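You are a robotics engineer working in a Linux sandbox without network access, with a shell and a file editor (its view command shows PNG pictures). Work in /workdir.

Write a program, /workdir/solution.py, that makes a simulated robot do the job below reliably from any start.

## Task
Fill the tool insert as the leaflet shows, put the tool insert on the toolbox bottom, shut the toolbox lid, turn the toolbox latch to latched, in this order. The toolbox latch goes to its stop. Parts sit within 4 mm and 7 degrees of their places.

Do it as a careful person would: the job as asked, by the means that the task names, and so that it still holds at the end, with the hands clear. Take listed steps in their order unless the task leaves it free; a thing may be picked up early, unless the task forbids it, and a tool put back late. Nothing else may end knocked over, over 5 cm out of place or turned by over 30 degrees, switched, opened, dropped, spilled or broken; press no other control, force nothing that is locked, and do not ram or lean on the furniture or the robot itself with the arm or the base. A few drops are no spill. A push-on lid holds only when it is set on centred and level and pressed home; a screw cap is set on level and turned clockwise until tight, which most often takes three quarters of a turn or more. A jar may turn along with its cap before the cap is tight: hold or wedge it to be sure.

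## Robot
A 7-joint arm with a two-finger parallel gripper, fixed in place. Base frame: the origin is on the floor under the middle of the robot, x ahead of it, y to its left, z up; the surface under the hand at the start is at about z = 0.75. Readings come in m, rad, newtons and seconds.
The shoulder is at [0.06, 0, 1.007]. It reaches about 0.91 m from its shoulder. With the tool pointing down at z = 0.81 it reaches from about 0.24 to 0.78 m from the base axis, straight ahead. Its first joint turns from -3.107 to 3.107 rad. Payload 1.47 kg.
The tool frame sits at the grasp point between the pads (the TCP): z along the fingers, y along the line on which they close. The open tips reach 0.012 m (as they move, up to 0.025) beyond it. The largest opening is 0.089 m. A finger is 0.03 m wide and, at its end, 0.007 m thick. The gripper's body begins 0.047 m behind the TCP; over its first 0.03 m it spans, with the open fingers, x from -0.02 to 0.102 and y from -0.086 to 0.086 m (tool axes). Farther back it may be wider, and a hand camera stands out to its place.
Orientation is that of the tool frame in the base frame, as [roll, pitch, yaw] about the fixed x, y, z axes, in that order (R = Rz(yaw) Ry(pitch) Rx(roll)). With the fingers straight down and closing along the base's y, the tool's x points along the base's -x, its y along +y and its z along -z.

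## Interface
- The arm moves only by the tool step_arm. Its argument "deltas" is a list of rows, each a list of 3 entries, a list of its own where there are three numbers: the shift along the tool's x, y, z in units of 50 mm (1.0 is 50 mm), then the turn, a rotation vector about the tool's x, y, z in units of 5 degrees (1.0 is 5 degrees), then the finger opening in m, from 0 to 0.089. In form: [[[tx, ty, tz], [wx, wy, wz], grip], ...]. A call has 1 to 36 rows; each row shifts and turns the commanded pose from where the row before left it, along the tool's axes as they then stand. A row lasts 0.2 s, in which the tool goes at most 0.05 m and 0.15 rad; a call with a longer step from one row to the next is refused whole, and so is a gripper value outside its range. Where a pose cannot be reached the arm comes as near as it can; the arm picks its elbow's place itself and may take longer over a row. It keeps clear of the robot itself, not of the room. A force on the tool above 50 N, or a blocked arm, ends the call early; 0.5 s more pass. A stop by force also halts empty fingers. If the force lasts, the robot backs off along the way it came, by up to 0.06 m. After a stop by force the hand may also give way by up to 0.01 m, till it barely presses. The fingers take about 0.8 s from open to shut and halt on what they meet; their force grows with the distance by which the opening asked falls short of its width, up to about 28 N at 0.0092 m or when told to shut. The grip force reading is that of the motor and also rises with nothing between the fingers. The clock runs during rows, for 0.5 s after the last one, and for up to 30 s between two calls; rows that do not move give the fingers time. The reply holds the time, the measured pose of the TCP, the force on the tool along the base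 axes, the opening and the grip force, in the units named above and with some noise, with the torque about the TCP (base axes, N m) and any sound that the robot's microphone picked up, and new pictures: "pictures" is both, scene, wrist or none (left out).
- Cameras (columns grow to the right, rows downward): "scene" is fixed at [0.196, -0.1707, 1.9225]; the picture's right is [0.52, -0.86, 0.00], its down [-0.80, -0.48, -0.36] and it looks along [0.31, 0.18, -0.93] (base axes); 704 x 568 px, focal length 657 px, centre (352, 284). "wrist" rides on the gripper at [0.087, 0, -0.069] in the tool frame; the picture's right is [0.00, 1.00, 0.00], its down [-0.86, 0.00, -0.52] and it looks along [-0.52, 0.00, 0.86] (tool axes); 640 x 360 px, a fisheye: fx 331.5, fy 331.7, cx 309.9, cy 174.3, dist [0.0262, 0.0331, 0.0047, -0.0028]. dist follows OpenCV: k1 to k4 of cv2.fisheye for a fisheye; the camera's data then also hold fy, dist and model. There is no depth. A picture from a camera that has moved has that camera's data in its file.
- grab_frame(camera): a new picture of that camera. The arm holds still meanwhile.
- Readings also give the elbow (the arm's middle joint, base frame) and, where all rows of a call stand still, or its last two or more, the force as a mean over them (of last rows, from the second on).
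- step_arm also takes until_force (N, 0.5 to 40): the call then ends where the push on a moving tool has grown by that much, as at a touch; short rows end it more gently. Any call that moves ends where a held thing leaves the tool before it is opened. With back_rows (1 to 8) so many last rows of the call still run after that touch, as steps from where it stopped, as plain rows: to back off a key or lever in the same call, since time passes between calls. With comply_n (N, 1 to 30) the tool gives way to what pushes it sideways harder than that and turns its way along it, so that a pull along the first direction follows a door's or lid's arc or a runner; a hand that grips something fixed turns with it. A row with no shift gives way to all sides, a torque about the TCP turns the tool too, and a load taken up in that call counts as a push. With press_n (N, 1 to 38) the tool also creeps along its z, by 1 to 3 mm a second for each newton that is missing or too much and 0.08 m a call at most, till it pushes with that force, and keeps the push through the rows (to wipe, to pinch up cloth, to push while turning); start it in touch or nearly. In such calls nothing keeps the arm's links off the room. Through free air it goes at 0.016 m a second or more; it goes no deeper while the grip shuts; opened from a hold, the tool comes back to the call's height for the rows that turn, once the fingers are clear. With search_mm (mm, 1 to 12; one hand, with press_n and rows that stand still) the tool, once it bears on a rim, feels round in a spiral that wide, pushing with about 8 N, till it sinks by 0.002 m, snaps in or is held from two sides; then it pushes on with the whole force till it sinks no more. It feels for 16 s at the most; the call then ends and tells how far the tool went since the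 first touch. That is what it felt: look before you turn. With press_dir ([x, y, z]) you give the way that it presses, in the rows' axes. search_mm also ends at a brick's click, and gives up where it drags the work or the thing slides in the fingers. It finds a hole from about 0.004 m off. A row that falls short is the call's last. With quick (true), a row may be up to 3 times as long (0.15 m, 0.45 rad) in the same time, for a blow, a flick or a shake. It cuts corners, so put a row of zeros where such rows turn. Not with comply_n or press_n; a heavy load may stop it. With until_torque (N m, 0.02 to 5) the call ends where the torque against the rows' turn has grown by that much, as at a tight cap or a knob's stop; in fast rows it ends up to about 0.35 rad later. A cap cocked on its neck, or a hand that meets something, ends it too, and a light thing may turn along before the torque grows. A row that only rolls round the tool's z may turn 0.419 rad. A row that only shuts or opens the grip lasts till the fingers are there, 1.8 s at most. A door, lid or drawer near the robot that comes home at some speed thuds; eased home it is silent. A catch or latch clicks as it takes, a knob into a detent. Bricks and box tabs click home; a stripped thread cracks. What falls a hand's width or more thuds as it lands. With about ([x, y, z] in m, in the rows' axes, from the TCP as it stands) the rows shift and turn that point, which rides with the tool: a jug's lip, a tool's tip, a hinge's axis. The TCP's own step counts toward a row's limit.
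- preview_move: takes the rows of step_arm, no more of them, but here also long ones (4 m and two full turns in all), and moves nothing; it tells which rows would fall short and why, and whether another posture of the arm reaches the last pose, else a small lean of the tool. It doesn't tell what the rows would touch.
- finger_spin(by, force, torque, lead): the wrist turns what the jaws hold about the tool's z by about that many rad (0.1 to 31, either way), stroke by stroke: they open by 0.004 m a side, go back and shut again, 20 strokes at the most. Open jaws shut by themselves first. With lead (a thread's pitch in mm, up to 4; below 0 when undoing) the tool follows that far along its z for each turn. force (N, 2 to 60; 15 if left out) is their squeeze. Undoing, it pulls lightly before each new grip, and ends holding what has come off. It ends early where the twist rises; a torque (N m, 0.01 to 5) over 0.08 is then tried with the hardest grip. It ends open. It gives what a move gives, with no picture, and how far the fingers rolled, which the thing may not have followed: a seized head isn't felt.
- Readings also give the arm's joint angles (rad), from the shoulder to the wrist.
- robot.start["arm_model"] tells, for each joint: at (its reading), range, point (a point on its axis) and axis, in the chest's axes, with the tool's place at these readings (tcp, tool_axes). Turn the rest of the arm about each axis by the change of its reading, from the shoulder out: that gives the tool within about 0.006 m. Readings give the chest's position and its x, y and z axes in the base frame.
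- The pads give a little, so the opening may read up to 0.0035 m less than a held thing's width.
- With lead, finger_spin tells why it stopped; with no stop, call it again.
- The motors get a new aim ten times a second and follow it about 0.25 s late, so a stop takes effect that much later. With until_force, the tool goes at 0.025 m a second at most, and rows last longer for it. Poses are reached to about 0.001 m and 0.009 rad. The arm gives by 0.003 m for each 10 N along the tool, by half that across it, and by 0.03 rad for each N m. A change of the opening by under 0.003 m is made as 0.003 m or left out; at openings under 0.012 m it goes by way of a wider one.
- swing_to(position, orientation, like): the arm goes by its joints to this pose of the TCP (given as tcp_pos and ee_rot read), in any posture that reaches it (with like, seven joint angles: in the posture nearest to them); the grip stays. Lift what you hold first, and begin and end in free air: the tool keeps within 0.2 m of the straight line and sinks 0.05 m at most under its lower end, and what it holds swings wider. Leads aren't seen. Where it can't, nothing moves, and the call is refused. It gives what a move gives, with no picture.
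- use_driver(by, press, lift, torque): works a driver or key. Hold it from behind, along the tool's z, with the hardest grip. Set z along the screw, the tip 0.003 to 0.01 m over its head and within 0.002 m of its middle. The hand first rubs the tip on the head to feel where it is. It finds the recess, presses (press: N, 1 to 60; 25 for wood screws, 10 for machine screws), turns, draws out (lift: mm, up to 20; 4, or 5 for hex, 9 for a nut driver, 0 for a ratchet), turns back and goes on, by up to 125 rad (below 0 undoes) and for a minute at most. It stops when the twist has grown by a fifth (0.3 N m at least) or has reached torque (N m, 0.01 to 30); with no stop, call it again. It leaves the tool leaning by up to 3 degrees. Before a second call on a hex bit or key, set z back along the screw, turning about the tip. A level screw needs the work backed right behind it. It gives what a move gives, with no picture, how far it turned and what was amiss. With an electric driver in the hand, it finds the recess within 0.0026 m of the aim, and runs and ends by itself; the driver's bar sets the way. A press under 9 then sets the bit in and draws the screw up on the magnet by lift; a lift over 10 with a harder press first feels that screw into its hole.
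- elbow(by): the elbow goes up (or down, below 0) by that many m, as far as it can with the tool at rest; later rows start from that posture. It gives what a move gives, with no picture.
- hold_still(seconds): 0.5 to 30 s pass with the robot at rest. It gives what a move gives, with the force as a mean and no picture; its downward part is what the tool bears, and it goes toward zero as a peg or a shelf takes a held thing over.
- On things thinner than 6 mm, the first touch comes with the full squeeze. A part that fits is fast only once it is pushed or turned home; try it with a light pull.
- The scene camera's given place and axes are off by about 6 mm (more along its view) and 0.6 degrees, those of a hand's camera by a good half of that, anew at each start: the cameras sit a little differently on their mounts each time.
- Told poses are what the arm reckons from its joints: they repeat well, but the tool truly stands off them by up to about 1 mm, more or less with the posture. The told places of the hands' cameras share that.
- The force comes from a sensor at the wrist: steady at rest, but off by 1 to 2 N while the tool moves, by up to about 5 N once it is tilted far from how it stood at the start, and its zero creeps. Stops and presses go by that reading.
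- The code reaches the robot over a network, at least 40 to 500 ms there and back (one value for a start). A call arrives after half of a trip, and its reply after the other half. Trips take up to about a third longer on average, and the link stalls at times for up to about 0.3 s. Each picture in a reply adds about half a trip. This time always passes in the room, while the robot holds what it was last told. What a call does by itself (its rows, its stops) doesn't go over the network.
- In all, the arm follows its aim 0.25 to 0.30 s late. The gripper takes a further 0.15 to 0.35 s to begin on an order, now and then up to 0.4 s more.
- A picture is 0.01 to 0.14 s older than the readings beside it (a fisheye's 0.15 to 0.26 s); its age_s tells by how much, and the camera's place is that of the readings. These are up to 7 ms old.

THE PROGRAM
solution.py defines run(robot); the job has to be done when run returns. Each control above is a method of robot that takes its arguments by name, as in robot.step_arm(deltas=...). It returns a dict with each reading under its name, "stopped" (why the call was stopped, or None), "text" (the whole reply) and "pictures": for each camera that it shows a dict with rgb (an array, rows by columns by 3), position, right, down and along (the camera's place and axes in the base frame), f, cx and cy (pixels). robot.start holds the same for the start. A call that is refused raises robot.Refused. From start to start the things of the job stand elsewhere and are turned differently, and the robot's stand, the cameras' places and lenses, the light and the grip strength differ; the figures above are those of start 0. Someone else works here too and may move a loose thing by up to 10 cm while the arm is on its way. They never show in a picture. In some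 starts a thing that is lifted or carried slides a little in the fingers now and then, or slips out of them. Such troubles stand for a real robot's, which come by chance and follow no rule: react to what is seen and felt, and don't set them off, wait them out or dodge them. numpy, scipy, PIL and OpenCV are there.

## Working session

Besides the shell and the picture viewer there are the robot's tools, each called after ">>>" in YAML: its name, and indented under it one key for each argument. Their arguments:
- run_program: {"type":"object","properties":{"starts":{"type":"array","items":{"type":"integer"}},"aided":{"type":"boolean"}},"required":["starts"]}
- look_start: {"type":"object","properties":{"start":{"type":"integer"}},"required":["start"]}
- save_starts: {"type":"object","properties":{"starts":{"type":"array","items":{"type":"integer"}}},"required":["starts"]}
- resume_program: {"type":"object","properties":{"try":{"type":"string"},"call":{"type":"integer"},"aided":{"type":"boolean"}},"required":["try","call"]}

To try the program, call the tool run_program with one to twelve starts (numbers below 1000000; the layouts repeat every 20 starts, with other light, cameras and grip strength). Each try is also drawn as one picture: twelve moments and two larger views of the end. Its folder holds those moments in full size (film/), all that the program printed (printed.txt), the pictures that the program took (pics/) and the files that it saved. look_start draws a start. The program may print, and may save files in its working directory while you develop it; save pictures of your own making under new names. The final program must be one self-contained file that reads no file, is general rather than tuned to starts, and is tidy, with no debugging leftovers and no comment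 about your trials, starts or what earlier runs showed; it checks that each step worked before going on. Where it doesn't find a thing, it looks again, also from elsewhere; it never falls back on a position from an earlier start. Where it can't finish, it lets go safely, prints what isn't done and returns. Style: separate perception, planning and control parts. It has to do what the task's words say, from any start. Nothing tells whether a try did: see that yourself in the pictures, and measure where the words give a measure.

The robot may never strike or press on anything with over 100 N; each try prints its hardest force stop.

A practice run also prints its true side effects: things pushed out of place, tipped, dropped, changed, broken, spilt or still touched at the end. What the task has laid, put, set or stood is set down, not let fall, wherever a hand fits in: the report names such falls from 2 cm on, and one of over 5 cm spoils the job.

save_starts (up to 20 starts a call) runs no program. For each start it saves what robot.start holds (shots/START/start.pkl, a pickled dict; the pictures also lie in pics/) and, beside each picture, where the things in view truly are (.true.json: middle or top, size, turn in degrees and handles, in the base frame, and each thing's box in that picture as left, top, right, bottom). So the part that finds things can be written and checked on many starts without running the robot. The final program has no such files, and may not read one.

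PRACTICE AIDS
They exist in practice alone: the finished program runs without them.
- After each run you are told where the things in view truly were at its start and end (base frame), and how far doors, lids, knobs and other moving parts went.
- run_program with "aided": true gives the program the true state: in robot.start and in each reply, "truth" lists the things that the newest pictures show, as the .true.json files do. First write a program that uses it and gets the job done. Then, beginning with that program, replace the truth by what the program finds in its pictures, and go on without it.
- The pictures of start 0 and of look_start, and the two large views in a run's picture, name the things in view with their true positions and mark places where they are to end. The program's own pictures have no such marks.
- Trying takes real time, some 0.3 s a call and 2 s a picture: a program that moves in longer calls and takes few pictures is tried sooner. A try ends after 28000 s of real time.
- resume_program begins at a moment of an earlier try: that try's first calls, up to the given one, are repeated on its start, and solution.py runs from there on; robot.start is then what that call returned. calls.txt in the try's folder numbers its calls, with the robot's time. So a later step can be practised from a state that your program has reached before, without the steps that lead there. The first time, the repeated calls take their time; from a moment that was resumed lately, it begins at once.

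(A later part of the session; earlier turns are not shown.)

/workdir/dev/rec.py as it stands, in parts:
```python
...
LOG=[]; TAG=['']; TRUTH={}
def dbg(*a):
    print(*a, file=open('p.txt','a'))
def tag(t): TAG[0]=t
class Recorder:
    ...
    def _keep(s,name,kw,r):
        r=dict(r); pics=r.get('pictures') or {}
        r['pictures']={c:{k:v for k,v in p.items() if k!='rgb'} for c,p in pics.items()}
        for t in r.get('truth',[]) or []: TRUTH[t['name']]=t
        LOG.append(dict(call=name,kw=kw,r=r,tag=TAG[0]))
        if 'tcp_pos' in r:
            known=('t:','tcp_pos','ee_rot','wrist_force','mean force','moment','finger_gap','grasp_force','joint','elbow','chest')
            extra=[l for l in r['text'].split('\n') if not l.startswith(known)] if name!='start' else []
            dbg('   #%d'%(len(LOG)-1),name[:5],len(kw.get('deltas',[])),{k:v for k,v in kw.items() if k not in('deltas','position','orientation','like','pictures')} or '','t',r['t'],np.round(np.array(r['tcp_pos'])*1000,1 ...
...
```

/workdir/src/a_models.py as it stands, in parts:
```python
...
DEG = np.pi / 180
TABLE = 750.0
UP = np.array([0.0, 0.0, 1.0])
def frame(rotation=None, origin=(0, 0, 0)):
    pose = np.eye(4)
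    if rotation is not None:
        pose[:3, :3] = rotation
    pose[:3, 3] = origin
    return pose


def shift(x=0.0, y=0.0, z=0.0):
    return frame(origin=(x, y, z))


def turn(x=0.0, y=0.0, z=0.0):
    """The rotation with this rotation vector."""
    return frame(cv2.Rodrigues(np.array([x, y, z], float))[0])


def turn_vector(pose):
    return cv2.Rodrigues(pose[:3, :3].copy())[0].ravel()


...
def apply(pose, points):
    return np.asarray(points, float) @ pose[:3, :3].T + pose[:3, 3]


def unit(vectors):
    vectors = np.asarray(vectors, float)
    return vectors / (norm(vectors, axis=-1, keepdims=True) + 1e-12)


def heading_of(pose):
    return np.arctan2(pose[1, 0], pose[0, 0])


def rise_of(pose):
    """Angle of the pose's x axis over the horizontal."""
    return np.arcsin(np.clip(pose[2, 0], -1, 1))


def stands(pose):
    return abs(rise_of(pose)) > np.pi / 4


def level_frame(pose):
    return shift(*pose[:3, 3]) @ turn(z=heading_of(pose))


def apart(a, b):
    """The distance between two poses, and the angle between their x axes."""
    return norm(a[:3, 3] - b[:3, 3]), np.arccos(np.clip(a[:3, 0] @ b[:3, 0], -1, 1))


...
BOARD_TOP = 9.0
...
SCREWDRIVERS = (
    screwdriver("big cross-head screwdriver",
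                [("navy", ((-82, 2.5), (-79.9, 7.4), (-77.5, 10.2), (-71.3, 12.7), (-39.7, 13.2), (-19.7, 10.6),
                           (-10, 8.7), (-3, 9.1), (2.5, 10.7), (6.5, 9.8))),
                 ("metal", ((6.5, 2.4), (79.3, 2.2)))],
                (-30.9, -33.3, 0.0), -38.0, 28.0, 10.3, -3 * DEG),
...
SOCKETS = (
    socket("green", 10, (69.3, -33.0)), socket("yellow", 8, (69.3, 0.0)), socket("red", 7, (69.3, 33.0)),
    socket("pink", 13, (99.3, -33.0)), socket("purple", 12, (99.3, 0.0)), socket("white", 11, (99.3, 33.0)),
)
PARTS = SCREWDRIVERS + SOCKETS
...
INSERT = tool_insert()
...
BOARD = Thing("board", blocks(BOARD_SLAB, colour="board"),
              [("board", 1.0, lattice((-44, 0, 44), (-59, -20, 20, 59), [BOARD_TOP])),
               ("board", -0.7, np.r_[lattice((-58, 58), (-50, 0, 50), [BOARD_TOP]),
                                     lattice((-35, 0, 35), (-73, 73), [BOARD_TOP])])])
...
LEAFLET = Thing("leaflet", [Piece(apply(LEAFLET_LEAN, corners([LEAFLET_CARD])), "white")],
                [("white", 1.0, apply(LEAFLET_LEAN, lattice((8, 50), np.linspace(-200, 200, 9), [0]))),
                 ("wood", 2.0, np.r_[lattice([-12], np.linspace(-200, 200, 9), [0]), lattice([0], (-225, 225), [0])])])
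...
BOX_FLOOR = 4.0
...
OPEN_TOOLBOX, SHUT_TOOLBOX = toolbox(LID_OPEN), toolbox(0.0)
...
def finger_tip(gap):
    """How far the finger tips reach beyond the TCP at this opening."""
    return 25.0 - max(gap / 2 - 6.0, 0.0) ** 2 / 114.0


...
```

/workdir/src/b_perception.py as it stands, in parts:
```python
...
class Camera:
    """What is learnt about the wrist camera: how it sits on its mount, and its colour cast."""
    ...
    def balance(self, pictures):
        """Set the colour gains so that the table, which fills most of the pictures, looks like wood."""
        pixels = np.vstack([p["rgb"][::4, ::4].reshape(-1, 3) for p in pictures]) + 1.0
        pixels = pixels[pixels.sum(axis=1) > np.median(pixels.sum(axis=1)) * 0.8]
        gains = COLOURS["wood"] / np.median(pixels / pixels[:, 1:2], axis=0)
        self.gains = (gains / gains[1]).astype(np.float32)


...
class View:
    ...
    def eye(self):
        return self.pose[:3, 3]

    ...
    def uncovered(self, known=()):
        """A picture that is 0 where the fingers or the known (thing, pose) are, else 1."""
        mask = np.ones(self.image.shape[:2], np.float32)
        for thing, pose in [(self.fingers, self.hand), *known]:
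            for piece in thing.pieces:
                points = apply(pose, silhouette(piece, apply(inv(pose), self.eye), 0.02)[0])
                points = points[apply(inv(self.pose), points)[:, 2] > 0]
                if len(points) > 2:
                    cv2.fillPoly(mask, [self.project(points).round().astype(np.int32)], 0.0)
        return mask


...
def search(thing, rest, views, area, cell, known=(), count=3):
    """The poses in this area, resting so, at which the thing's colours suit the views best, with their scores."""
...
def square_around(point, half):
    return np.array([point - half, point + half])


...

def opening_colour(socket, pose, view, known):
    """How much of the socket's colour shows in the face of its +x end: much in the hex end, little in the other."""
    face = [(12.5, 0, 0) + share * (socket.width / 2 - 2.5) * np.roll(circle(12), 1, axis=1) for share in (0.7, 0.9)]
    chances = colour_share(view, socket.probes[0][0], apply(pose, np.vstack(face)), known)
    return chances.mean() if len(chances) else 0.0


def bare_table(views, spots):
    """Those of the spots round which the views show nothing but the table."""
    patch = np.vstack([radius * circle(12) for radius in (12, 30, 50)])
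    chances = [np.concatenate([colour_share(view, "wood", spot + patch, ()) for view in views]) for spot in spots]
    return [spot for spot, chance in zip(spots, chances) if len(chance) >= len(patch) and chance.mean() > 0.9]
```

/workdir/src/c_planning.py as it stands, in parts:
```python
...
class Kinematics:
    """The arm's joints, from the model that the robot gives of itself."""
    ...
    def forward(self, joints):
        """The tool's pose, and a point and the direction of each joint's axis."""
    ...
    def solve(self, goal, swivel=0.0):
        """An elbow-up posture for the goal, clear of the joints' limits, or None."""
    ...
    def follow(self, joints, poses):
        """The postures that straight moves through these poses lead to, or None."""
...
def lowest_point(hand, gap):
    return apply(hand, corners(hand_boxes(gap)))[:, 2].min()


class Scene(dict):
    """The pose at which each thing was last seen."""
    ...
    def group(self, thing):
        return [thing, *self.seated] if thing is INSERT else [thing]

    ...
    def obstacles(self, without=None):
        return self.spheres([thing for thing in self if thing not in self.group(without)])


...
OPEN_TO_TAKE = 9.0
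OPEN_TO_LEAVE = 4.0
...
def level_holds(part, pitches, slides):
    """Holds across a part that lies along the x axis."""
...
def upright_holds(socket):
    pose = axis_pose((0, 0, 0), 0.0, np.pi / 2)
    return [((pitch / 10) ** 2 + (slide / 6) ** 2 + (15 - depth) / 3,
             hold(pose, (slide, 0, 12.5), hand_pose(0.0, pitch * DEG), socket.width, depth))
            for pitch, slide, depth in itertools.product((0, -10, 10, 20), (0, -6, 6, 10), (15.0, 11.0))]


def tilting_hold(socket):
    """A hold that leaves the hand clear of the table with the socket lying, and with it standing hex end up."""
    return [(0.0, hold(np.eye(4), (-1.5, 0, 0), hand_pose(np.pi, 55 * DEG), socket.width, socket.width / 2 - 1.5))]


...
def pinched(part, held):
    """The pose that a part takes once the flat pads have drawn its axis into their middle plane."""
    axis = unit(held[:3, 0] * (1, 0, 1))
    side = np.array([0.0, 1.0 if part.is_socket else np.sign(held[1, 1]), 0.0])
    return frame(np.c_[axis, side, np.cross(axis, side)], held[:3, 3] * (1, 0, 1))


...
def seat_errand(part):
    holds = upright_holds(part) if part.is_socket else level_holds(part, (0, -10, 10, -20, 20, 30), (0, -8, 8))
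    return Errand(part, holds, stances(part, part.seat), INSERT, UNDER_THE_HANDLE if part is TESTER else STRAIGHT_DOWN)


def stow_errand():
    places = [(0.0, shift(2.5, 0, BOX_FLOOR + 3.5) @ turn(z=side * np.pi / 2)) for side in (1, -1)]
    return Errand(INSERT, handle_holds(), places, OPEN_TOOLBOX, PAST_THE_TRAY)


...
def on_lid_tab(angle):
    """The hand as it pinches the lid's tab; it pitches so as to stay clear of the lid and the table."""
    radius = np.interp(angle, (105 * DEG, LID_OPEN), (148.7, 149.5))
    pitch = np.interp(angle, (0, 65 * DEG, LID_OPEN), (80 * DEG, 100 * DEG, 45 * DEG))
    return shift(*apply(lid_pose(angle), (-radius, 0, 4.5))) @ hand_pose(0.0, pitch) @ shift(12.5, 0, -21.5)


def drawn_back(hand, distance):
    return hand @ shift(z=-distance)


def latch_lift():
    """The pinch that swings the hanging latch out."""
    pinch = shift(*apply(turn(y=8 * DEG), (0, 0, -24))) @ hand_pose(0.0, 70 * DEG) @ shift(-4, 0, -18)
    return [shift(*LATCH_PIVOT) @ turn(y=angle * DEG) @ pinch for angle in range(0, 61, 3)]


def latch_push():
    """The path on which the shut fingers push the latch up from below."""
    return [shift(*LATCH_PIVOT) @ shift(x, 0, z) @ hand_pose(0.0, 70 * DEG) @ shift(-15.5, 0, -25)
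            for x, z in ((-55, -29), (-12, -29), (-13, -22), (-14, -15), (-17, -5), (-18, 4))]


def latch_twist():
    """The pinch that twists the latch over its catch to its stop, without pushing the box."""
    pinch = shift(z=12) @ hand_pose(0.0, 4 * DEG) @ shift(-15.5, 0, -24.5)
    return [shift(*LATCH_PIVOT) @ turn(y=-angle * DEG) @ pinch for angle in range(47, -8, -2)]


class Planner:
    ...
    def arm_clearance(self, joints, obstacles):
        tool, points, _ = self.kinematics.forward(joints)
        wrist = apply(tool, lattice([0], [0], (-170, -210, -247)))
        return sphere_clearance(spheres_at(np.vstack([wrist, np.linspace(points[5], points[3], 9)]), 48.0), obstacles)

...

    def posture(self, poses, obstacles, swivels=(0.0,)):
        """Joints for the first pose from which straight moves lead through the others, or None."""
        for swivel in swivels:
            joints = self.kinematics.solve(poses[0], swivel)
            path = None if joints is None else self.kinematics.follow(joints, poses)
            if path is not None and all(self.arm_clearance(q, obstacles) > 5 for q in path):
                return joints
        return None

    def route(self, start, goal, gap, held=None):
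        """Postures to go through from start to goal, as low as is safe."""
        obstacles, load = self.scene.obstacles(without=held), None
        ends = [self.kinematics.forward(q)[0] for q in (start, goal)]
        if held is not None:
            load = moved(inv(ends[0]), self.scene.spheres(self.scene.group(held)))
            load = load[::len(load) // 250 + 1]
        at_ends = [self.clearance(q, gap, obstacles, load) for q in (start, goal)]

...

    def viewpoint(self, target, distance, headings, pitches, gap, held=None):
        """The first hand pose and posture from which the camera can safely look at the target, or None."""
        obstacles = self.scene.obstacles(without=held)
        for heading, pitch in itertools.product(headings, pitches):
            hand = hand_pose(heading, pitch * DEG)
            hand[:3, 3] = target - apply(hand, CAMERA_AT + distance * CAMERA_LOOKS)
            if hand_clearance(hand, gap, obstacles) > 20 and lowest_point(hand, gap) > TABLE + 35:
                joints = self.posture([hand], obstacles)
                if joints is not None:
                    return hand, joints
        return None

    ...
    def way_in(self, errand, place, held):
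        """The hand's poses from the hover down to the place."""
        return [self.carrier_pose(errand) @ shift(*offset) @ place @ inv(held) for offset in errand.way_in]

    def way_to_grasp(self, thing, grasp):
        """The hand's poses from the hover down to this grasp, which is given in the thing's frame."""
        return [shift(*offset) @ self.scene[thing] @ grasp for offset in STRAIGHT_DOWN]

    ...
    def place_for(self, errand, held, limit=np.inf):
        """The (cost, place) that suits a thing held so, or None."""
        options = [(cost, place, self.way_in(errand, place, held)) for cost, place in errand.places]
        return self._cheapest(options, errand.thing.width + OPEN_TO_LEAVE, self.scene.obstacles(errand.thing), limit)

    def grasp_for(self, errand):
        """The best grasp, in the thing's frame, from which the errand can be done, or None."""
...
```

```bash
cd /workdir && python - <<'E'
p='src/b_perception.py'; s=open(p).read()
s=s.replace('''        """A picture that is 0 where the fingers or the known (thing, pose) are, else 1."""''','''        """A picture that is 0 where the fingers or the known (thing, pose) stand up from the table, else 1."""''')
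s=s.replace("                if len(points) > 2:\n","                if len(points) > 2 and points[:, 2].max() > TABLE + BOARD_TOP + 1:\n")
s=s.replace('''def opening_colour(''','''def rested(part, pose):
    """The pose at the height and tilt of the part's rest that it is near to, or None if it is near to none."""
    for rest in part.rests[:4 if part.is_socket else 1]:
        if abs(rest[2, 3] - pose[2, 3]) < 3 and abs(rise_of(rest) - rise_of(pose)) < 5 * DEG:
            return shift(*pose[:2, 3]) @ turn(z=heading_of(pose)) @ rest
    return None


def opening_colour(''')
s=s.replace('''def bare_table(''','''def hex_first(socket, pose, views, known):
    """A lying socket's pose with x toward its hex end, or None if the views don't tell its ends apart."""
    ends, colours = (pose, pose @ turn(z=np.pi)), []
    for end in ends:
        facing = [view for view in views if unit(view.eye - end[:3, 3]) @ end[:3, 0] > 0.45]
        colours.append(opening_colour(socket, end, facing[0], known) if facing else np.nan)
    return ends[np.argmax(colours)] if np.ptp(colours) > 0.12 else None


def bare_table(''')
open(p,'w').write(s)

p='src/c_planning.py'; s=open(p).read()
s=s.replace('''    def route(self''','''    def easy_postures(self, poses, obstacles):
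        """Postures for the first pose from which straight moves lead through the others, the easiest first."""
        rated = []
        for swivel in (0.0, 0.3, -0.3, 0.6, -0.6, 0.9, -0.9):
            joints = self.posture(poses, obstacles, swivel)
            if joints is not None:
                path = self.kinematics.follow(joints, poses)
                margin = min(0.45, *map(self.kinematics.margin, path))
                rated.append((0.02 * np.abs(np.diff(path, axis=0)).sum() + 0.05 * abs(swivel) - margin, joints))
        return [joints for _, joints in sorted(rated, key=lambda option: option[0])]

    def route(self''')
a=s.index('    def posture(self'); b=s.index('    def easy_postures')
s=s[:a]+'''    def posture(self, poses, obstacles, swivel=0.0):
        """Joints for the first pose from which straight moves lead through the others, or None."""
        joints = self.kinematics.solve(poses[0], swivel)
        path = None if joints is None else self.kinematics.follow(joints, poses)
        return joints if path is not None and all(self.arm_clearance(q, obstacles) > 5 for q in path) else None

'''+s[b:]
s=s.replace('''    def viewpoint(self''','''    def level_carry(self, start, postures, held):
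        """The hand's poses on a route, set so that the thing held in this way stays level."""
        poses = []
        for a, b in zip([start, *postures], postures):
            for joints in np.linspace(a, b, int(np.abs(b - a).max() / 0.15) + 2)[1:]:
                poses.append(level_frame(self.kinematics.forward(joints)[0] @ held) @ inv(held))
        return poses

    def viewpoint(self''')
open(p,'w').write(s)
E
cat > src/d_control.py <<'E'
# ======================================================================================
# Control
# ======================================================================================

class Arm:
    """Moves the hand and keeps the latest readings."""
    MAX_ROWS = 36

    def __init__(self, robot):
        self.robot = robot
        self.heard = ""
        self._read(robot.start)
        self.aim = self.pose
        self.opening = min(self.gap, 89.0)

    def _read(self, reply):
        rotation = Rotation.from_euler("xyz", reply["ee_rot"]).as_matrix()
        self.pose = frame(rotation, 1000 * np.array(reply["tcp_pos"]))
        self.joints = np.array(reply["joint angles"])
        self.gap = 1000 * reply["finger_gap"]
        self.stopped = reply["stopped"]
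        self.heard += str(reply.get("heard", ""))
        return reply

    def _row(self, step=np.eye(4)):
        return [(step[:3, 3] / 50).tolist(), (turn_vector(step) / (5 * DEG)).tolist(), self.opening / 1000]

    def _rows(self, poses):
        return [self._row(inv(a) @ b) for a, b in zip(poses, poses[1:])]

    def _send(self, rows, pictures="none", **options):
        return self._read(self.robot.step_arm(deltas=rows, pictures=pictures, **options))

    def can_follow(self, poses):
        """Whether the robot expects to get through these poses from where it is."""
        return "short" not in self.robot.preview_move(deltas=self._rows([self.aim, *poses]))["text"]

    def move(self, *poses, step=20.0, turn_step=5 * DEG, **options):
        """Go straight through the poses, at most `step` a row. Tells whether the hand got there."""
        points = [self.aim]
        for pose in poses:
            start = points[-1]
            way, twist = pose[:3, 3] - start[:3, 3], turn_vector(inv(start) @ pose)
            count = max(1, int(np.ceil(max(norm(way) / step, norm(twist) / turn_step) - 1e-6)))
            points += [shift(*way * i / count) @ start @ turn(*twist * i / count) for i in range(1, count + 1)]
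        for first in range(0, len(points) - 1, self.MAX_ROWS):
            stretch = points[first:first + self.MAX_ROWS + 1]
            self._send(self._rows(stretch), **options)
            off = inv(stretch[-1]) @ self.pose
            if self.stopped or norm(off[:3, 3]) > 6 or norm(turn_vector(off)) > 4 * DEG:
                self.aim = self.pose
                return False
            self.aim = stretch[-1]
        return True

    def settle(self, point, within=0.25):
        """Correct what is left of the hand's error, so that this point of the hand is where it is meant to be."""
        for _ in range(4):
            miss = (apply(self.aim, point) - apply(self.pose, point)) * (1, 1, 0)
            if norm(miss) < within:
                return
            self._send([self._row(shift(*miss @ self.aim[:3, :3])), self._row()])

    def feel_for_hole(self, radius, force):
        """Press straight down and feel round until what the hand holds sinks."""
        self._send([self._row()] * 5, press_n=force, search_mm=radius, press_dir=(-self.aim[2, :3]).tolist())
        self.aim = self.pose

    def swing(self, pose, joints):
        """Go by the joints to this pose in this posture. Tells whether the hand got there."""
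        try:
            self._read(self.robot.swing_to(position=(pose[:3, 3] / 1000).tolist(),
                                           orientation=Rotation.from_matrix(pose[:3, :3]).as_euler("xyz").tolist(),
                                           like=joints.tolist()))
        except self.robot.Refused:
            return False
        arrived = not self.stopped and norm((self.pose - pose)[:3, 3]) < 8
        self.aim = pose if arrived else self.pose
        return arrived

    def fingers(self, opening):
        self.opening = float(opening)
        self._send([self._row()] * 4)

    def look(self):
        """A picture of the wrist camera with the hand at rest."""
        return self._send([self._row()] * 3, pictures="wrist")["pictures"]["wrist"]


E
cat > src/e_job.py <<'E'
# ======================================================================================
# The job
# ======================================================================================

class Setback(Exception):
    """A step didn't work."""


class Worker:
    """The robot's skills: it travels, finds things, and takes and puts them."""
    SIDES = np.array([0, 25, -25, 50, -50, 80, -80, 120, -120, 180]) * DEG

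    def __init__(self, robot):
        self.arm, self.camera, self.scene = Arm(robot), Camera(), Scene()
        self.kinematics = Kinematics(robot.start)
        self.planner = Planner(self.kinematics, self.scene)
        self.errand = None      # the errand of the thing in the hand
        self.held = None        # that thing's pose in the hand

    @property
    def carried(self):
        return self.errand and self.errand.thing

    def on_table(self, bearing, radius):
        return (self.kinematics.shoulder + apply(turn(z=bearing), (radius, 0, 0))) * (1, 1, 0) + TABLE * UP

    # ---- Travelling

    def feel_load(self):
        """Note where the thing in the hand now is, or that it has slipped out."""
        thing = self.carried
        if thing:
            self.scene.place(thing, self.arm.pose @ self.held)
            if self.arm.gap < 0.45 * thing.width:
                self.errand = None
                self.scene.place(thing, shift(*self.arm.pose[:2, 3]) @ turn(z=heading_of(self.scene[thing])) @ thing.rests[0])
                raise Setback(f"the {thing.name} slipped out of the fingers")

    def move(self, *poses, **options):
        arrived = self.arm.move(*poses, **options)
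        self.feel_load()
        if not arrived:
            raise Setback("the hand was stopped on its way")

    def lower(self, *poses, step=3.0):
        self.move(*poses, step=step, turn_step=1.5 * DEG, until_force=5)

    def swing(self, hand, joints, halvings=3):
        start = self.arm.joints
        arrived = self.arm.swing(hand, joints)
        self.feel_load()
        if not arrived:
            if self.arm.stopped or not halvings:
                raise Setback("the arm couldn't swing over")
            middle = (start + joints) / 2
            self.swing(self.kinematics.forward(middle)[0], middle, halvings - 1)
            self.swing(hand, joints, halvings - 1)

    def travel(self, hand, joints):
        if joints is None:
            raise Setback("the place is out of reach")
        route = self.planner.route(self.arm.joints, joints, self.arm.gap, self.carried)
        if self.carried is INSERT:
            self.move(*self.planner.level_carry(self.arm.joints, route, self.held)[:-1], hand, step=14, turn_step=4 * DEG)
            return
        for stop in route:
            self.swing(hand if stop is joints else self.kinematics.forward(stop)[0], stop)

    # ---- Finding things

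    def look(self):
        view = View(self.arm.look(), self.camera, self.arm.pose, self.arm.gap)
        self.feel_load()
        return view

    def look_at(self, target, distance, heading, pitches):
        """A view of the target from about this side, or None if there is no safe one."""
        found = self.planner.viewpoint(target, distance, heading + self.SIDES, pitches, self.arm.gap, self.carried)
        if found is None:
            return None
        self.travel(*found)
        return self.look()

    def close_view(self, thing, side):
        """A view from one of two sides that together tell the thing's pose well."""
        pose = self.scene[thing]
        target, heading = pose[:3, 3], heading_of(pose)
        if thing is OPEN_TOOLBOX:
            return self.look_at(apply(pose, (45, 0, 115)), 290, heading, (31, 20, 45) if side > 0 else (65, 55, 45))
        if thing is SHUT_TOOLBOX:
            return self.look_at(apply(pose, (-40, 0, 100)), 280, heading, (45, 55, 31) if side > 0 else (75, 65, 55))
        if thing.is_socket and not stands(pose):
            return self.look_at(target, 160, heading + (side < 0) * np.pi, (-10, 0, 10))
        if thing.is_socket:
            return self.look_at(target, 170, self.kinematics.bearing(target) + side * 70 * DEG, (5, 15, 25))
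        return self.look_at(target, 230 if thing is INSERT else 190, heading + side * 90 * DEG, (10, 20, 31))

    def known(self, thing):
        return self.scene.known(*([thing, *self.scene.seated] if thing in (INSERT,) and False else [thing]))

    def sight(self, thing, view, target, span):
        """Find the thing in the view: where it was last seen, else up to `span` from the target."""
        known = self.scene.known(thing)
        fit = track(thing, self.scene[thing], [view], (4, 4, 0, 0, 0, 0.1), 8, known) if thing in self.scene else None
        if fit is None or fit.score < 0.85:
            known = self.scene.known(*self.scene.group(thing))
            fits = [fit, detect(thing, [view], square_around(target, span), known)]
            fit = max(filter(None, fits), key=lambda fit: fit.score, default=None)
        if fit:
            self.scene.place(thing, fit.pose)
        return fit is not None

    def sight_neighbours(self, thing, view):
        target = self.scene[thing][:3, 3]
        for part in PARTS:
            if part not in (thing, self.carried, *self.scene.seated):
                if norm(self.scene[part][:3, 3] - target) < 110 if part in self.scene else part.is_socket == thing.is_socket:
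                    self.sight(part, view, target, 120)

    def measure(self, thing):
        """Fit the thing in two close views. Returns them, or None if they don't show it."""
        target = self.scene[thing][:3, 3]
        first = self.close_view(thing, 1)
        if first is None or not self.sight(thing, first, target, 130):
            return None
        self.sight_neighbours(thing, first)
        views = [first, self.close_view(thing, -1) or first]
        pose, known = self.scene[thing], self.scene.known(thing)
        is_part, lies = isinstance(thing, Part), not stands(pose)
        fit = track(thing, pose, views, (6, 6, 6 * is_part, 0, 0.1 * (is_part and lies), 0.2 * lies), 10, known)
        resting = fit and is_part and rested(thing, fit.pose)
        if isinstance(resting, np.ndarray) and not self.in_seat(thing, fit.pose):
            fit = track(thing, resting, views, (3, 3, 0, 0, 0, 0.1 * lies), 4, known)
        if fit is None:
            return None
        self.scene.place(thing, fit.pose)
        return views

    def find(self, thing):
        """Measure the thing where it was last seen; failing that, look for it round there and all over the table."""
        targets = [self.on_table(bearing * DEG, radius) for bearing in range(-110, 71, 30) for radius in (440, 680)]
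        if thing in self.scene:
            views = self.measure(thing)
            if views:
                return views
            last = self.scene[thing][:3, 3]
            targets = [last] + sorted(targets, key=lambda target: norm(target - last))
        distance = 300 if isinstance(thing, Part) else 450
        for target in targets:
            view = self.look_at(target, distance, self.kinematics.bearing(target), (31, 45, 20))
            views = view and self.sight(thing, view, target, 0.8 * distance) and self.measure(thing)
            if views:
                return views
        raise Setback(f"the {thing.name} can't be found")

    def keep_up_with(self, thing, view):
        """Correct the thing's pose by a view on the way to it."""
        pose = self.scene[thing]
        fit = track(thing, pose, [view], (3, 3, 0, 0, 0, 0.05 * (not stands(pose))), 6, self.scene.known(thing))
        if fit is None:
            raise Setback(f"the {thing.name} isn't where it was")
        self.scene.place(thing, fit.pose)

    def in_seat(self, part, pose):
        distance, angle = apart(pose, self.scene[INSERT] @ part.seat)
        return distance < 3.2 and angle < 5 * DEG

    # ---- Taking and putting

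    def take(self, errand, grasp):
        thing = errand.thing
        self.scene.seated.discard(thing)
        self.arm.fingers(thing.width + OPEN_TO_TAKE)
        way = self.planner.way_to_grasp(thing, grasp)
        self.travel(way[0], self.planner.posture(way, self.scene.obstacles(thing)))
        for stage in range(1, len(way)):
            self.keep_up_with(thing, self.look())
            way = self.planner.way_to_grasp(thing, grasp)
            self.lower(way[stage], step=4.0 if stage == 1 else 1.5)
        self.arm.settle((0, 0, finger_tip(thing.width)), within=0.5)
        self.arm.fingers(0)
        if not thing.width - 5.5 < self.arm.gap < thing.width + 2:
            raise Setback(f"the fingers didn't get hold of the {thing.name}")
        self.errand, self.held = errand, inv(self.arm.pose) @ self.scene[thing]
        if thing is not INSERT:
            self.held = pinched(thing, self.held)
        self.check_hold(self.look(), resting=True)
        self.move(*way[-2::-1], step=6.0)

    def check_hold(self, view, resting=False):
        """See how the thing now lies in the fingers."""
        thing = self.carried
        pads = self.arm.pose @ shift(z=finger_tip(thing.width) - 5)
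        leeway = (1.5, 0.4, 0.3, 0.01, 0.01, 0.02) if resting else (2, 0.4, 2, 0.01, 0.05, 0.02)
        fit = track(thing, self.scene[thing], [view], leeway, 6, self.scene.known(thing), pads)
        if fit:
            self.held = inv(self.arm.pose) @ fit.pose
            self.feel_load()

    def put(self):
        errand, thing = self.errand, self.carried
        found = self.planner.place_for(errand, self.held)
        if found is None:
            raise Setback(f"the {thing.name} can't be put in its place as it is held")
        place = found[1]
        way = self.planner.way_in(errand, place, self.held)
        self.travel(way[0], self.planner.posture(way, self.scene.obstacles(thing)))
        for stage in (0, 1):
            if stage:
                self.lower(way[1], step=4.0)
            view = self.look()
            self.check_hold(view)
            if errand.carrier:
                self.keep_up_with(errand.carrier, view)
            way = self.planner.way_in(errand, place, self.held)
        self.lower(*way[1:-1], shift(z=13) @ way[-1], step=1.5)
        self.arm.settle(apply(self.held, (-12.5 * thing.is_socket, 0, 0)))
        self.touch_down(way[-1])
        if self.arm.pose[2, 3] > way[-1][2, 3] + 4 and thing.is_socket and errand.carrier:
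            self.arm.feel_for_hole(3, 8)
        self.feel_load()
        if self.arm.pose[2, 3] > way[-1][2, 3] + 4:
            raise Setback(f"the {thing.name} didn't go down into its place")
        self.let_go()
        self.move(*way[-2::-1], step=6.0)

    def touch_down(self, hand):
        self.arm.move(shift(z=-3) @ hand, step=0.6, until_force=3.5)
        self.feel_load()

    def let_go(self):
        self.arm.fingers(self.carried.width + OPEN_TO_LEAVE)
        self.errand = None

    def back_off(self):
        """Come free after a setback: open what holds nothing, and go up."""
        if not self.carried:
            self.arm.fingers(max(self.arm.opening, min(self.arm.gap + 8, 89)))
        lift = TABLE + 90 - lowest_point(self.arm.aim, self.arm.gap)
        if lift > 0:
            self.arm.move(shift(z=lift) @ self.arm.aim, step=5.0, until_force=10)


class Job(Worker):
    """The task's steps, each with its check."""

    def attempt(self, step, *things, tries=5):
        """Repeat a step until it tells that it is done."""
        trouble = "it didn't stay in its place"
        for _ in range(tries):
            try:
                if step(*things):
                    return
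            except Setback as setback:
                trouble = setback
                print("Setback:", setback)
                self.back_off()
        raise Setback(trouble)

    def survey(self):
        """Look over the table from high up, and find the large things and the screwdrivers."""
        shots = []
        for bearings in ((30, -5, -40, -70), (-105, 65), (100, -140)):
            for bearing in np.array(bearings) * DEG:
                self.travel(*self.planner.viewpoint(self.on_table(bearing, 560), 470, [bearing], [31], self.arm.gap))
                shots.append((self.arm.look(), self.camera, self.arm.pose, self.arm.gap))
            self.camera.balance([shot[0] for shot in shots[:3]])
            views, area = [View(*shot) for shot in shots], square_around(self.kinematics.shoulder, 900)
            self.scene.clear()
            for thing, cell in ((OPEN_TOOLBOX, 8), (LEAFLET, 8), (INSERT, 4), (BOARD, 4)):
                score, pose = search(thing, thing.rests[0], views, area, cell, self.scene.known())[0]
                if score > 0.5:
                    self.scene[thing] = pose
            if INSERT in self.scene and OPEN_TOOLBOX in self.scene:
                break
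        else:
            raise Setback("the tool insert and the open toolbox can't both be found")
        for part in SCREWDRIVERS:
            fit = detect(part, views, square_around(self.on_table(-40 * DEG, 520), 480), self.scene.known())
            if fit:
                self.scene[part] = fit.pose
        if BOARD in self.scene:
            view = self.look_at(self.scene[BOARD][:3, 3], 240, self.kinematics.bearing(self.scene[BOARD][:3, 3]), (15, 25, 31))
            for part in SOCKETS if view else ():
                self.sight(part, view, self.scene[BOARD][:3, 3], 150)
        self.scene.free_spots = bare_table(views, [self.on_table(bearing * DEG, radius)
                                                   for bearing in range(-100, 61, 8) for radius in (480, 550)])
        return True

    def calibrate(self):
        """Learn how the camera sits on the hand, from views of the insert from four sides."""
        self.find(INSERT)
        pose = self.scene[INSERT]
        views = [self.look_at(apply(pose, (60, 0, 0)), 190, heading_of(pose) + side * DEG, (15, 0, 25))
                 for side in (-90, 0, 90, 180)]
        self.camera.mount = np.eye(4)
        fit = fit_outline(INSERT, pose, list(filter(None, views)), (20, 20, 0.5, 0, 0, 0.3), 14,
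                          mount_leeway=(4, 4, 4, 0.01, 0.01, 0.01))
        if min(fit.support) < 0.6:
            self.camera.mount = np.eye(4)
            raise Setback("the views of the tool insert don't agree")
        self.scene[INSERT] = shift(z=pose[2, 3] - fit.pose[2, 3]) @ fit.pose
        return True

    def errands_for(self, part, views):
        """What may be done next to bring the part to its seat, in order of preference."""
        to_table = functools.partial(self.planner.table_errand, part)
        if not part.is_socket:
            return [seat_errand(part), to_table(seat_errand(part).holds, part.rests[0])]
        if stands(self.scene[part]):
            return [seat_errand(part), to_table(upright_holds(part), part.rests[0])]
        lay = to_table(level_holds(part, (0, -15, 15, 30), (0, -6, 6)), part.rests[2])
        pose = hex_first(part, self.scene[part], views, self.scene.known(part))
        if pose is None:
            return [lay]
        self.scene[part] = pose
        return [to_table(tilting_hold(part), part.rests[0]), lay]

    def do_errand(self, errands):
        for errand in errands:
            grasp = self.planner.grasp_for(errand)
            if grasp is not None:
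                self.take(errand, grasp)
                return self.put()
        raise Setback(f"the {errands[0].thing.name} can't be got at")

    def check_seat(self, part, views):
        """Tell whether the views show the part in its seat, and note it."""
        self.scene.seated.discard(part)
        fit = track(part, self.scene[INSERT] @ part.seat, views, (3, 3, 1.5, 0, 0.03, 0.03), 6, self.scene.known(part))
        if fit and self.in_seat(part, fit.pose):
            self.scene[part] = fit.pose
            self.scene.seated.add(part)
        return part in self.scene.seated

    def seat(self, part):
        if self.carried:
            self.find(INSERT)
            self.put()
        else:
            views = self.find(part)
            if self.in_seat(part, self.scene[part]):
                self.scene.seated.add(part)
                return True
            self.do_errand(self.errands_for(part, views))
        if apart(self.scene[part], self.scene[INSERT] @ part.seat)[0] > 15:
            return False
        view = self.look()
        self.keep_up_with(INSERT, view)
        return self.check_seat(part, [view])

    def fill_insert(self):
        for part in PARTS:
            if part not in self.scene.seated:
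                self.attempt(self.seat, part, tries=8)
        views = self.find(INSERT)
        return all([self.check_seat(part, views) for part in PARTS])

    def stow_insert(self):
        if self.carried:
            self.put()
        else:
            self.find(OPEN_TOOLBOX)
            self.find(INSERT)
            self.do_errand([stow_errand()])
        view = self.look()
        self.keep_up_with(OPEN_TOOLBOX, view)
        self.keep_up_with(INSERT, view)
        offset = apply(inv(self.scene[OPEN_TOOLBOX]), self.scene[INSERT][:3, 3])
        return norm(offset[:2]) < 8 and offset[2] < BOX_FLOOR + 7

    def begin_at(self, toolbox, way):
        """Go to the beginning of a way, given in the toolbox's frame, in a posture that allows all of it."""
        poses = [self.scene[toolbox] @ hand for hand in way]
        for joints in self.planner.easy_postures(poses, self.scene.obstacles(toolbox)):
            self.travel(poses[0], joints)
            if self.arm.can_follow(poses[::len(poses) // 35 + 1][1:] + poses[-1:]):
                self.keep_up_with(toolbox, self.look())
                return
        raise Setback("the arm has no posture for this move")

    def along(self, toolbox, way, **options):
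        self.move(*(self.scene[toolbox] @ hand for hand in way), **options)

    def pinch(self, what, width, opening):
        self.arm.fingers(opening)
        if abs(self.arm.gap - width) > 3:
            raise Setback(f"the fingers didn't get hold of the {what}")

    def shut_lid(self):
        self.find(OPEN_TOOLBOX)
        arc = [on_lid_tab(angle * DEG) for angle in np.r_[np.arange(120, 5, -2.5), np.arange(5, -0.1, -0.5)]]
        self.arm.fingers(46)
        self.begin_at(OPEN_TOOLBOX, [drawn_back(arc[0], 45), *arc, drawn_back(arc[-1], 45)])
        self.along(OPEN_TOOLBOX, arc[:1], step=3.0, until_force=5)
        self.pinch("lid's tab", 33.5, 31)
        self.along(OPEN_TOOLBOX, arc[1:])
        self.arm.fingers(50)
        self.along(OPEN_TOOLBOX, [drawn_back(arc[-1], 45)], step=8.0)
        self.scene[SHUT_TOOLBOX] = self.scene.pop(OPEN_TOOLBOX)
        for thing in self.scene.group(INSERT):
            del self.scene[thing]
        self.scene.seated.clear()
        return True

    def turn_latch(self):
        self.find(SHUT_TOOLBOX)
        lift, push, twist = latch_lift(), latch_push(), latch_twist()
        lift_in, lift_out, twist_in, twist_out = (drawn_back(hand, 35) for hand in (lift[0], lift[-1], twist[0], twist[-1]))
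        push_out = shift(-30, 0, -10) @ push[-1]
        self.arm.fingers(50)
        self.begin_at(SHUT_TOOLBOX, [lift_in, *lift, lift_out, *push, push_out, twist_in, *twist, twist_out])
        along = functools.partial(self.along, SHUT_TOOLBOX)
        along(lift[:1], step=3.0, until_force=5)
        self.pinch("latch", 35, 33)
        along(lift[1:])
        self.arm.fingers(50)
        along([lift_out, shift(-25, 0, 0) @ lift_out, push[0]], step=10.0)
        self.arm.fingers(0)
        along(push[1:2], step=6.0)
        along(push[2:], step=2.0)
        along([push_out, twist_in], step=8.0)
        self.arm.fingers(50)
        self.look()
        along(twist[:1], step=3.0, until_force=5)
        self.pinch("latch", 35, 30)
        self.arm.heard = ""
        along(twist[1:])
        self.arm.fingers(50)
        along([twist_out], step=8.0)
        clicked = "click" in self.arm.heard
        self.find(SHUT_TOOLBOX)
        return clicked

    def run(self):
        steps = (("finding the things", self.survey), ("finding the things", self.calibrate),
                 ("filling the tool insert", self.fill_insert), ("putting the insert into the toolbox", self.stow_insert),
                 ("shutting the lid", self.shut_lid), ("latching the toolbox", self.turn_latch))
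        for index, (name, step) in enumerate(steps):
            try:
                self.attempt(step, tries=2)
            except Setback as setback:
                print(f"Not done: {', '.join(dict.fromkeys(name for name, _ in steps[index:]))} ({setback}).")
                return
        print("Done.")


def run(robot):
    Job(robot).run()
E
cat > dev/hooks.py <<'E'

# ---- dev hooks
np.set_printoptions(precision=1,suppress=True,linewidth=200)
JOB=[None]
def _d(a,b,axes=None):
    axes=level_frame(a) if axes is None else axes
    return np.r_[(b[:3,3]-a[:3,3])@axes[:3,:3], turn_vector(b@inv(a))@axes[:3,:3]/DEG]
_track=track
def track(thing,guess,views,leeway,reach=8.0,known=(),axes=None):
    import sys
    who=sys._getframe(1).f_code.co_name
    if who=='detect' or who=='<listcomp>': return _track(thing,guess,views,leeway,reach,known,axes)
    keep=[]; global fit_outline; _f=fit_outline
    def spy(*a,**k):
        keep.append(_f(*a,**k)); return keep[-1]
    fit_outline=spy
    try: f=_track(thing,guess,views,leeway,reach,known,axes)
    finally: fit_outline=_f
    g=keep[0] if keep else None
    LOG[-1].setdefault('fits',[]).append(dict(who=who,thing=thing.name,shut=thing is SHUT_TOOLBOX,guess=guess,pose=g and g.pose,ok=f is not None,leeway=leeway,axes=axes,views=[v.index for v in views],mount=views[0].camera.mount.copy(),gains=views[0].camera.gains,known=[(t.name,t is SHUT_TOOLBOX,p) for t,p in known]))
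    dbg('  fit',who,thing.name[:10],'ok' if f else 'FAIL',*(() if g is None else ('sup',np.round(100*np.array(g.support)).astype(int),'col %.2f'%g.colour,'d',_d(guess,g.pose,axes))))
    return f
_detect=detect
def detect(thing,views,area,known=()):
    t=time.time(); f=_detect(thing,views,area,known)
    dbg('  detect',thing.name[:10],*(['NONE'] if f is None else (np.round(100*np.array(f.support)).astype(int),'col %.2f'%f.colour,f.pose[:3,3],'%d/%d'%(heading_of(f.pose)/DEG,rise_of(f.pose)/DEG))),'%.1fs'%(time.time()-t)); return f
_View=View
class View(_View):
    def __init__(s,picture,*a):
        _View.__init__(s,picture,*a); s.index=picture.get('index')
def _wrap(cls,name):
    f=getattr(cls,name)
    def g(self,*a,**k):
        JOB[0]=self; tag(name+' '+' '.join(getattr(x,'name','') or getattr(getattr(x,'thing',None),'name','') for x in a))
        dbg('==',TAG[0],'@%d'%(len(LOG)-1), self.carried.name if self.carried else '')
        try: return f(self,*a,**k)
        except Setback as e:
            if not hasattr(e,'said'): e.said=1; dbg('!! SETBACK',e)
            raise
    setattr(cls,name,g)
for _n in ('find','take','put','back_off'): _wrap(Worker,_n)
for _n in ('survey','calibrate','seat','fill_insert','stow_insert','shut_lid','turn_latch'): _wrap(Job,_n)
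E
python - <<'E'
p='/workdir/dev/rec.py'; s=open(p).read()
s=s.replace("        r=dict(r); pics=r.get('pictures') or {}\n","        for p in (r.get('pictures') or {}).values(): p['index']=len(LOG)\n        r=dict(r); pics=r.get('pictures') or {}\n        if name=='preview_move': dbg('   preview',{k:v for k,v in r.items() if k!='text'},r['text'][:300])\n")
s=s.replace("'elbow','chest')","'elbow','chest','joints allow')")
open(p,'w').write(s)
E
cat > dev/build.sh <<'E'
#!/bin/bash
# build.sh [extra.py] : dev build with recorder
cd /workdir; cat src/a_models.py src/b_perception.py src/c_planning.py src/d_control.py src/e_job.py dev/hooks.py "$@" dev/rec.py > solution.py; python -c "import solution"
E
dev/build.sh
```

```text
(no output)
```

>>> run_program:
  starts: [0,6]
  aided: true

```text
start 0: the program ran to its end; ended at 340 s after 140 calls; force stops 0; side effects: none; picture: runs/014_start0/film.png
truly, at the start (base frame, m): tool insert middle [0.482, 0.04, 0.782], turned -17.0 degrees; big cross-head screwdriver middle [0.495, -0.257, 0.76], turned -97.0 degrees; mains tester screwdriver middle [0.589, -0.204, 0.756], turned -58.0 degrees; slim flat screwdriver middle [0.622, -0.36, 0.755], turned -75.0 degrees; slim cross-head screwdriver middle [0.499, -0.47, 0.755], turned 47.0 degrees; red wrench socket middle [0.681, 0.008, 0.771], turned 12.0 degrees; yellow wrench socket middle [0.667, 0.046, 0.771], turned 28.0 degrees; green wrench socket middle [0.698, -0.041, 0.771], turned -90.0 degrees; white wrench socket middle [0.642, -0.041, 0.771], turned -90.0 degrees; purple wrench socket middle [0.718, 0.011, 0.771], turned 109.0 degrees; pink wrench socket middle [0.642, 0.005, 0.771], turned -90.0 degrees; toolbox bottom top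 [0.545, 0.333, 0.754], turned -106.0 degrees; toolbox lid middle [0.685, 0.293, 0.897], turned to 120.0 degrees (shut 0.0, open 120.0); toolbox latch middle [0.481, 0.351, 0.81], turned to 160.0 degrees (shut 0.0, open 160.0); right tray link middle [0.56, 0.193, 0.851], turned to 120.0 degrees (shut 0.0, open 120.0); toolbox tray middle [0.636, 0.311, 0.866], turned to 120.0 degrees (shut 0.0, open 120.0)
truly, at the end (base frame, m): tool insert middle [0.482, 0.04, 0.782], turned -17.0 degrees; big cross-head screwdriver middle [0.495, -0.257, 0.76], turned -97.0 degrees; mains tester screwdriver middle [0.589, -0.204, 0.756], turned -58.0 degrees; slim flat screwdriver middle [0.622, -0.36, 0.755], turned -75.0 degrees; slim cross-head screwdriver middle [0.499, -0.47, 0.755], turned 47.0 degrees; red wrench socket middle [0.681, 0.008, 0.771], turned 12.0 degrees; yellow wrench socket middle [0.667, 0.046, 0.771], turned 28.0 degrees; green wrench socket middle [0.698, -0.041, 0.771], turned -90.0 degrees; white wrench socket middle [0.642, -0.041, 0.771], turned -90.0 degrees; purple wrench socket middle [0.718, 0.011, 0.771], turned 109.0 degrees; pink wrench socket middle [0.642, 0.005, 0.771], turned -90.0 degrees; toolbox bottom top [0.545, 0.333, 0.754], turned -106.0 degrees; toolbox lid middle [0.685, 0.293, 0.897], turned to 120.0 degrees (shut 0.0, open 120.0); toolbox latch middle [0.481, 0.351, 0.81], turned to 160.0 degrees (shut 0.0, open 160.0)
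truly, parts that move: toolbox lid turns from 0 (shut) to 120 (open) degrees: 120 at the start, 120 to 120 on the way, 120 at the end; toolbox latch turns from 0 (shut) to 160 (open) degrees: 160 at the start, 160 to 160 on the way, 160 at the end; right tray link turns from 0 (shut) to 120 (open) degrees: 120 at the start, 120 to 120 on the way, 120 at the end; toolbox tray turns from 0 (shut) to 120 (open) degrees: 120 at the start, 120 to 120 on the way, 120 at the end; tester flag label turns from 0 (shut) to 170 (open) degrees: 4 at the start, 4 to 4 on the way, 4 at the end; toolbox handle turns from 0 (shut) to 90 (open) degrees: 0.1 at the start, 0.1 to 0.1 on the way, 0.1 at the end; left tray link turns from 0 (shut) to 120 (open) degrees: 120 at the start, 120 to 120 on the way, 120 at the end
Setback: the arm couldn't swing over
Setback: the arm couldn't swing over
Not done: finding the things, filling the tool insert, putting the insert into the toolbox, shutting the lid, latching the toolbox (the arm couldn't swing over).

start 6: the program ran to its end; ended at 202 s after 85 calls; force stops 0; side effects: none; picture: runs/014_start6/film.png
truly, at the start (base frame, m): tool insert middle [0.529, 0.008, 0.782], turned -83.0 degrees; big cross-head screwdriver middle [0.491, -0.21, 0.76], turned -78.0 degrees; mains tester screwdriver middle [0.619, -0.248, 0.756], turned -73.0 degrees; slim flat screwdriver middle [0.489, -0.421, 0.755], turned 45.0 degrees; slim cross-head screwdriver middle [0.631, -0.493, 0.755], turned 39.0 degrees; red wrench socket middle [0.698, 0.005, 0.771], turned -90.0 degrees; yellow wrench socket middle [0.642, 0.051, 0.771], turned -90.0 degrees; green wrench socket middle [0.698, -0.041, 0.771], turned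 -90.0 degrees; white wrench socket middle [0.631, -0.039, 0.771], turned -110.0 degrees; purple wrench socket middle [0.698, 0.051, 0.771], turned -90.0 degrees; pink wrench socket middle [0.642, 0.005, 0.771], turned -90.0 degrees; toolbox bottom top [0.566, 0.331, 0.754], turned -63.0 degrees; toolbox lid middle [0.696, 0.398, 0.897], turned to 120.0 degrees (shut 0.0, open 120.0); toolbox latch middle [0.507, 0.301, 0.81], turned to 160.0 degrees (shut 0.0, open 160.0)
truly, at the end (base frame, m): tool insert middle [0.529, 0.008, 0.782], turned -83.0 degrees; big cross-head screwdriver middle [0.491, -0.21, 0.76], turned -78.0 degrees; mains tester screwdriver middle [0.619, -0.248, 0.756], turned -73.0 degrees; slim flat screwdriver middle [0.489, -0.421, 0.755], turned 45.0 degrees; slim cross-head screwdriver middle [0.631, -0.493, 0.755], turned 39.0 degrees; red wrench socket middle [0.698, 0.005, 0.771], turned -90.0 degrees; yellow wrench socket middle [0.642, 0.051, 0.771], turned -90.0 degrees; green wrench socket middle [0.698, -0.041, 0.771], turned -90.0 degrees; white wrench socket middle [0.631, -0.039, 0.771], turned -110.0 degrees; purple wrench socket middle [0.698, 0.051, 0.771], turned -90.0 degrees; pink wrench socket middle [0.642, 0.005, 0.771], turned -90.0 degrees; toolbox bottom top [0.566, 0.331, 0.754], turned -63.0 degrees; toolbox lid middle [0.696, 0.398, 0.897], turned to 120.0 degrees (shut 0.0, open 120.0); toolbox latch middle [0.507, 0.301, 0.81], turned to 160.0 degrees (shut 0.0, open 160.0)
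truly, parts that move: toolbox lid turns from 0 (shut) to 120 (open) degrees: 120 at the start, 120 to 120 on the way, 120 at the end; toolbox latch turns from 0 (shut) to 160 (open) degrees: 160 at the start, 160 to 160 on the way, 160 at the end; toolbox tray turns from 0 (shut) to 120 (open) degrees: 120 at the start, 120 to 120 on the way, 120 at the end; right tray link turns from 0 (shut) to 120 (open) degrees: 120 at the start, 120 to 120 on the way, 120 at the end; tester flag label turns from 0 (shut) to 170 (open) degrees: 4 at the start, 4 to 4 on the way, 4 at the end; left tray link turns from 0 (shut) to 120 (open) degrees: 120 at the start, 120 to 120 on the way, 120 at the end
Setback: the arm couldn't swing over
Setback: the arm couldn't swing over
Not done: finding the things, filling the tool insert, putting the insert into the toolbox, shutting the lid, latching the toolbox (the arm couldn't swing over).
```

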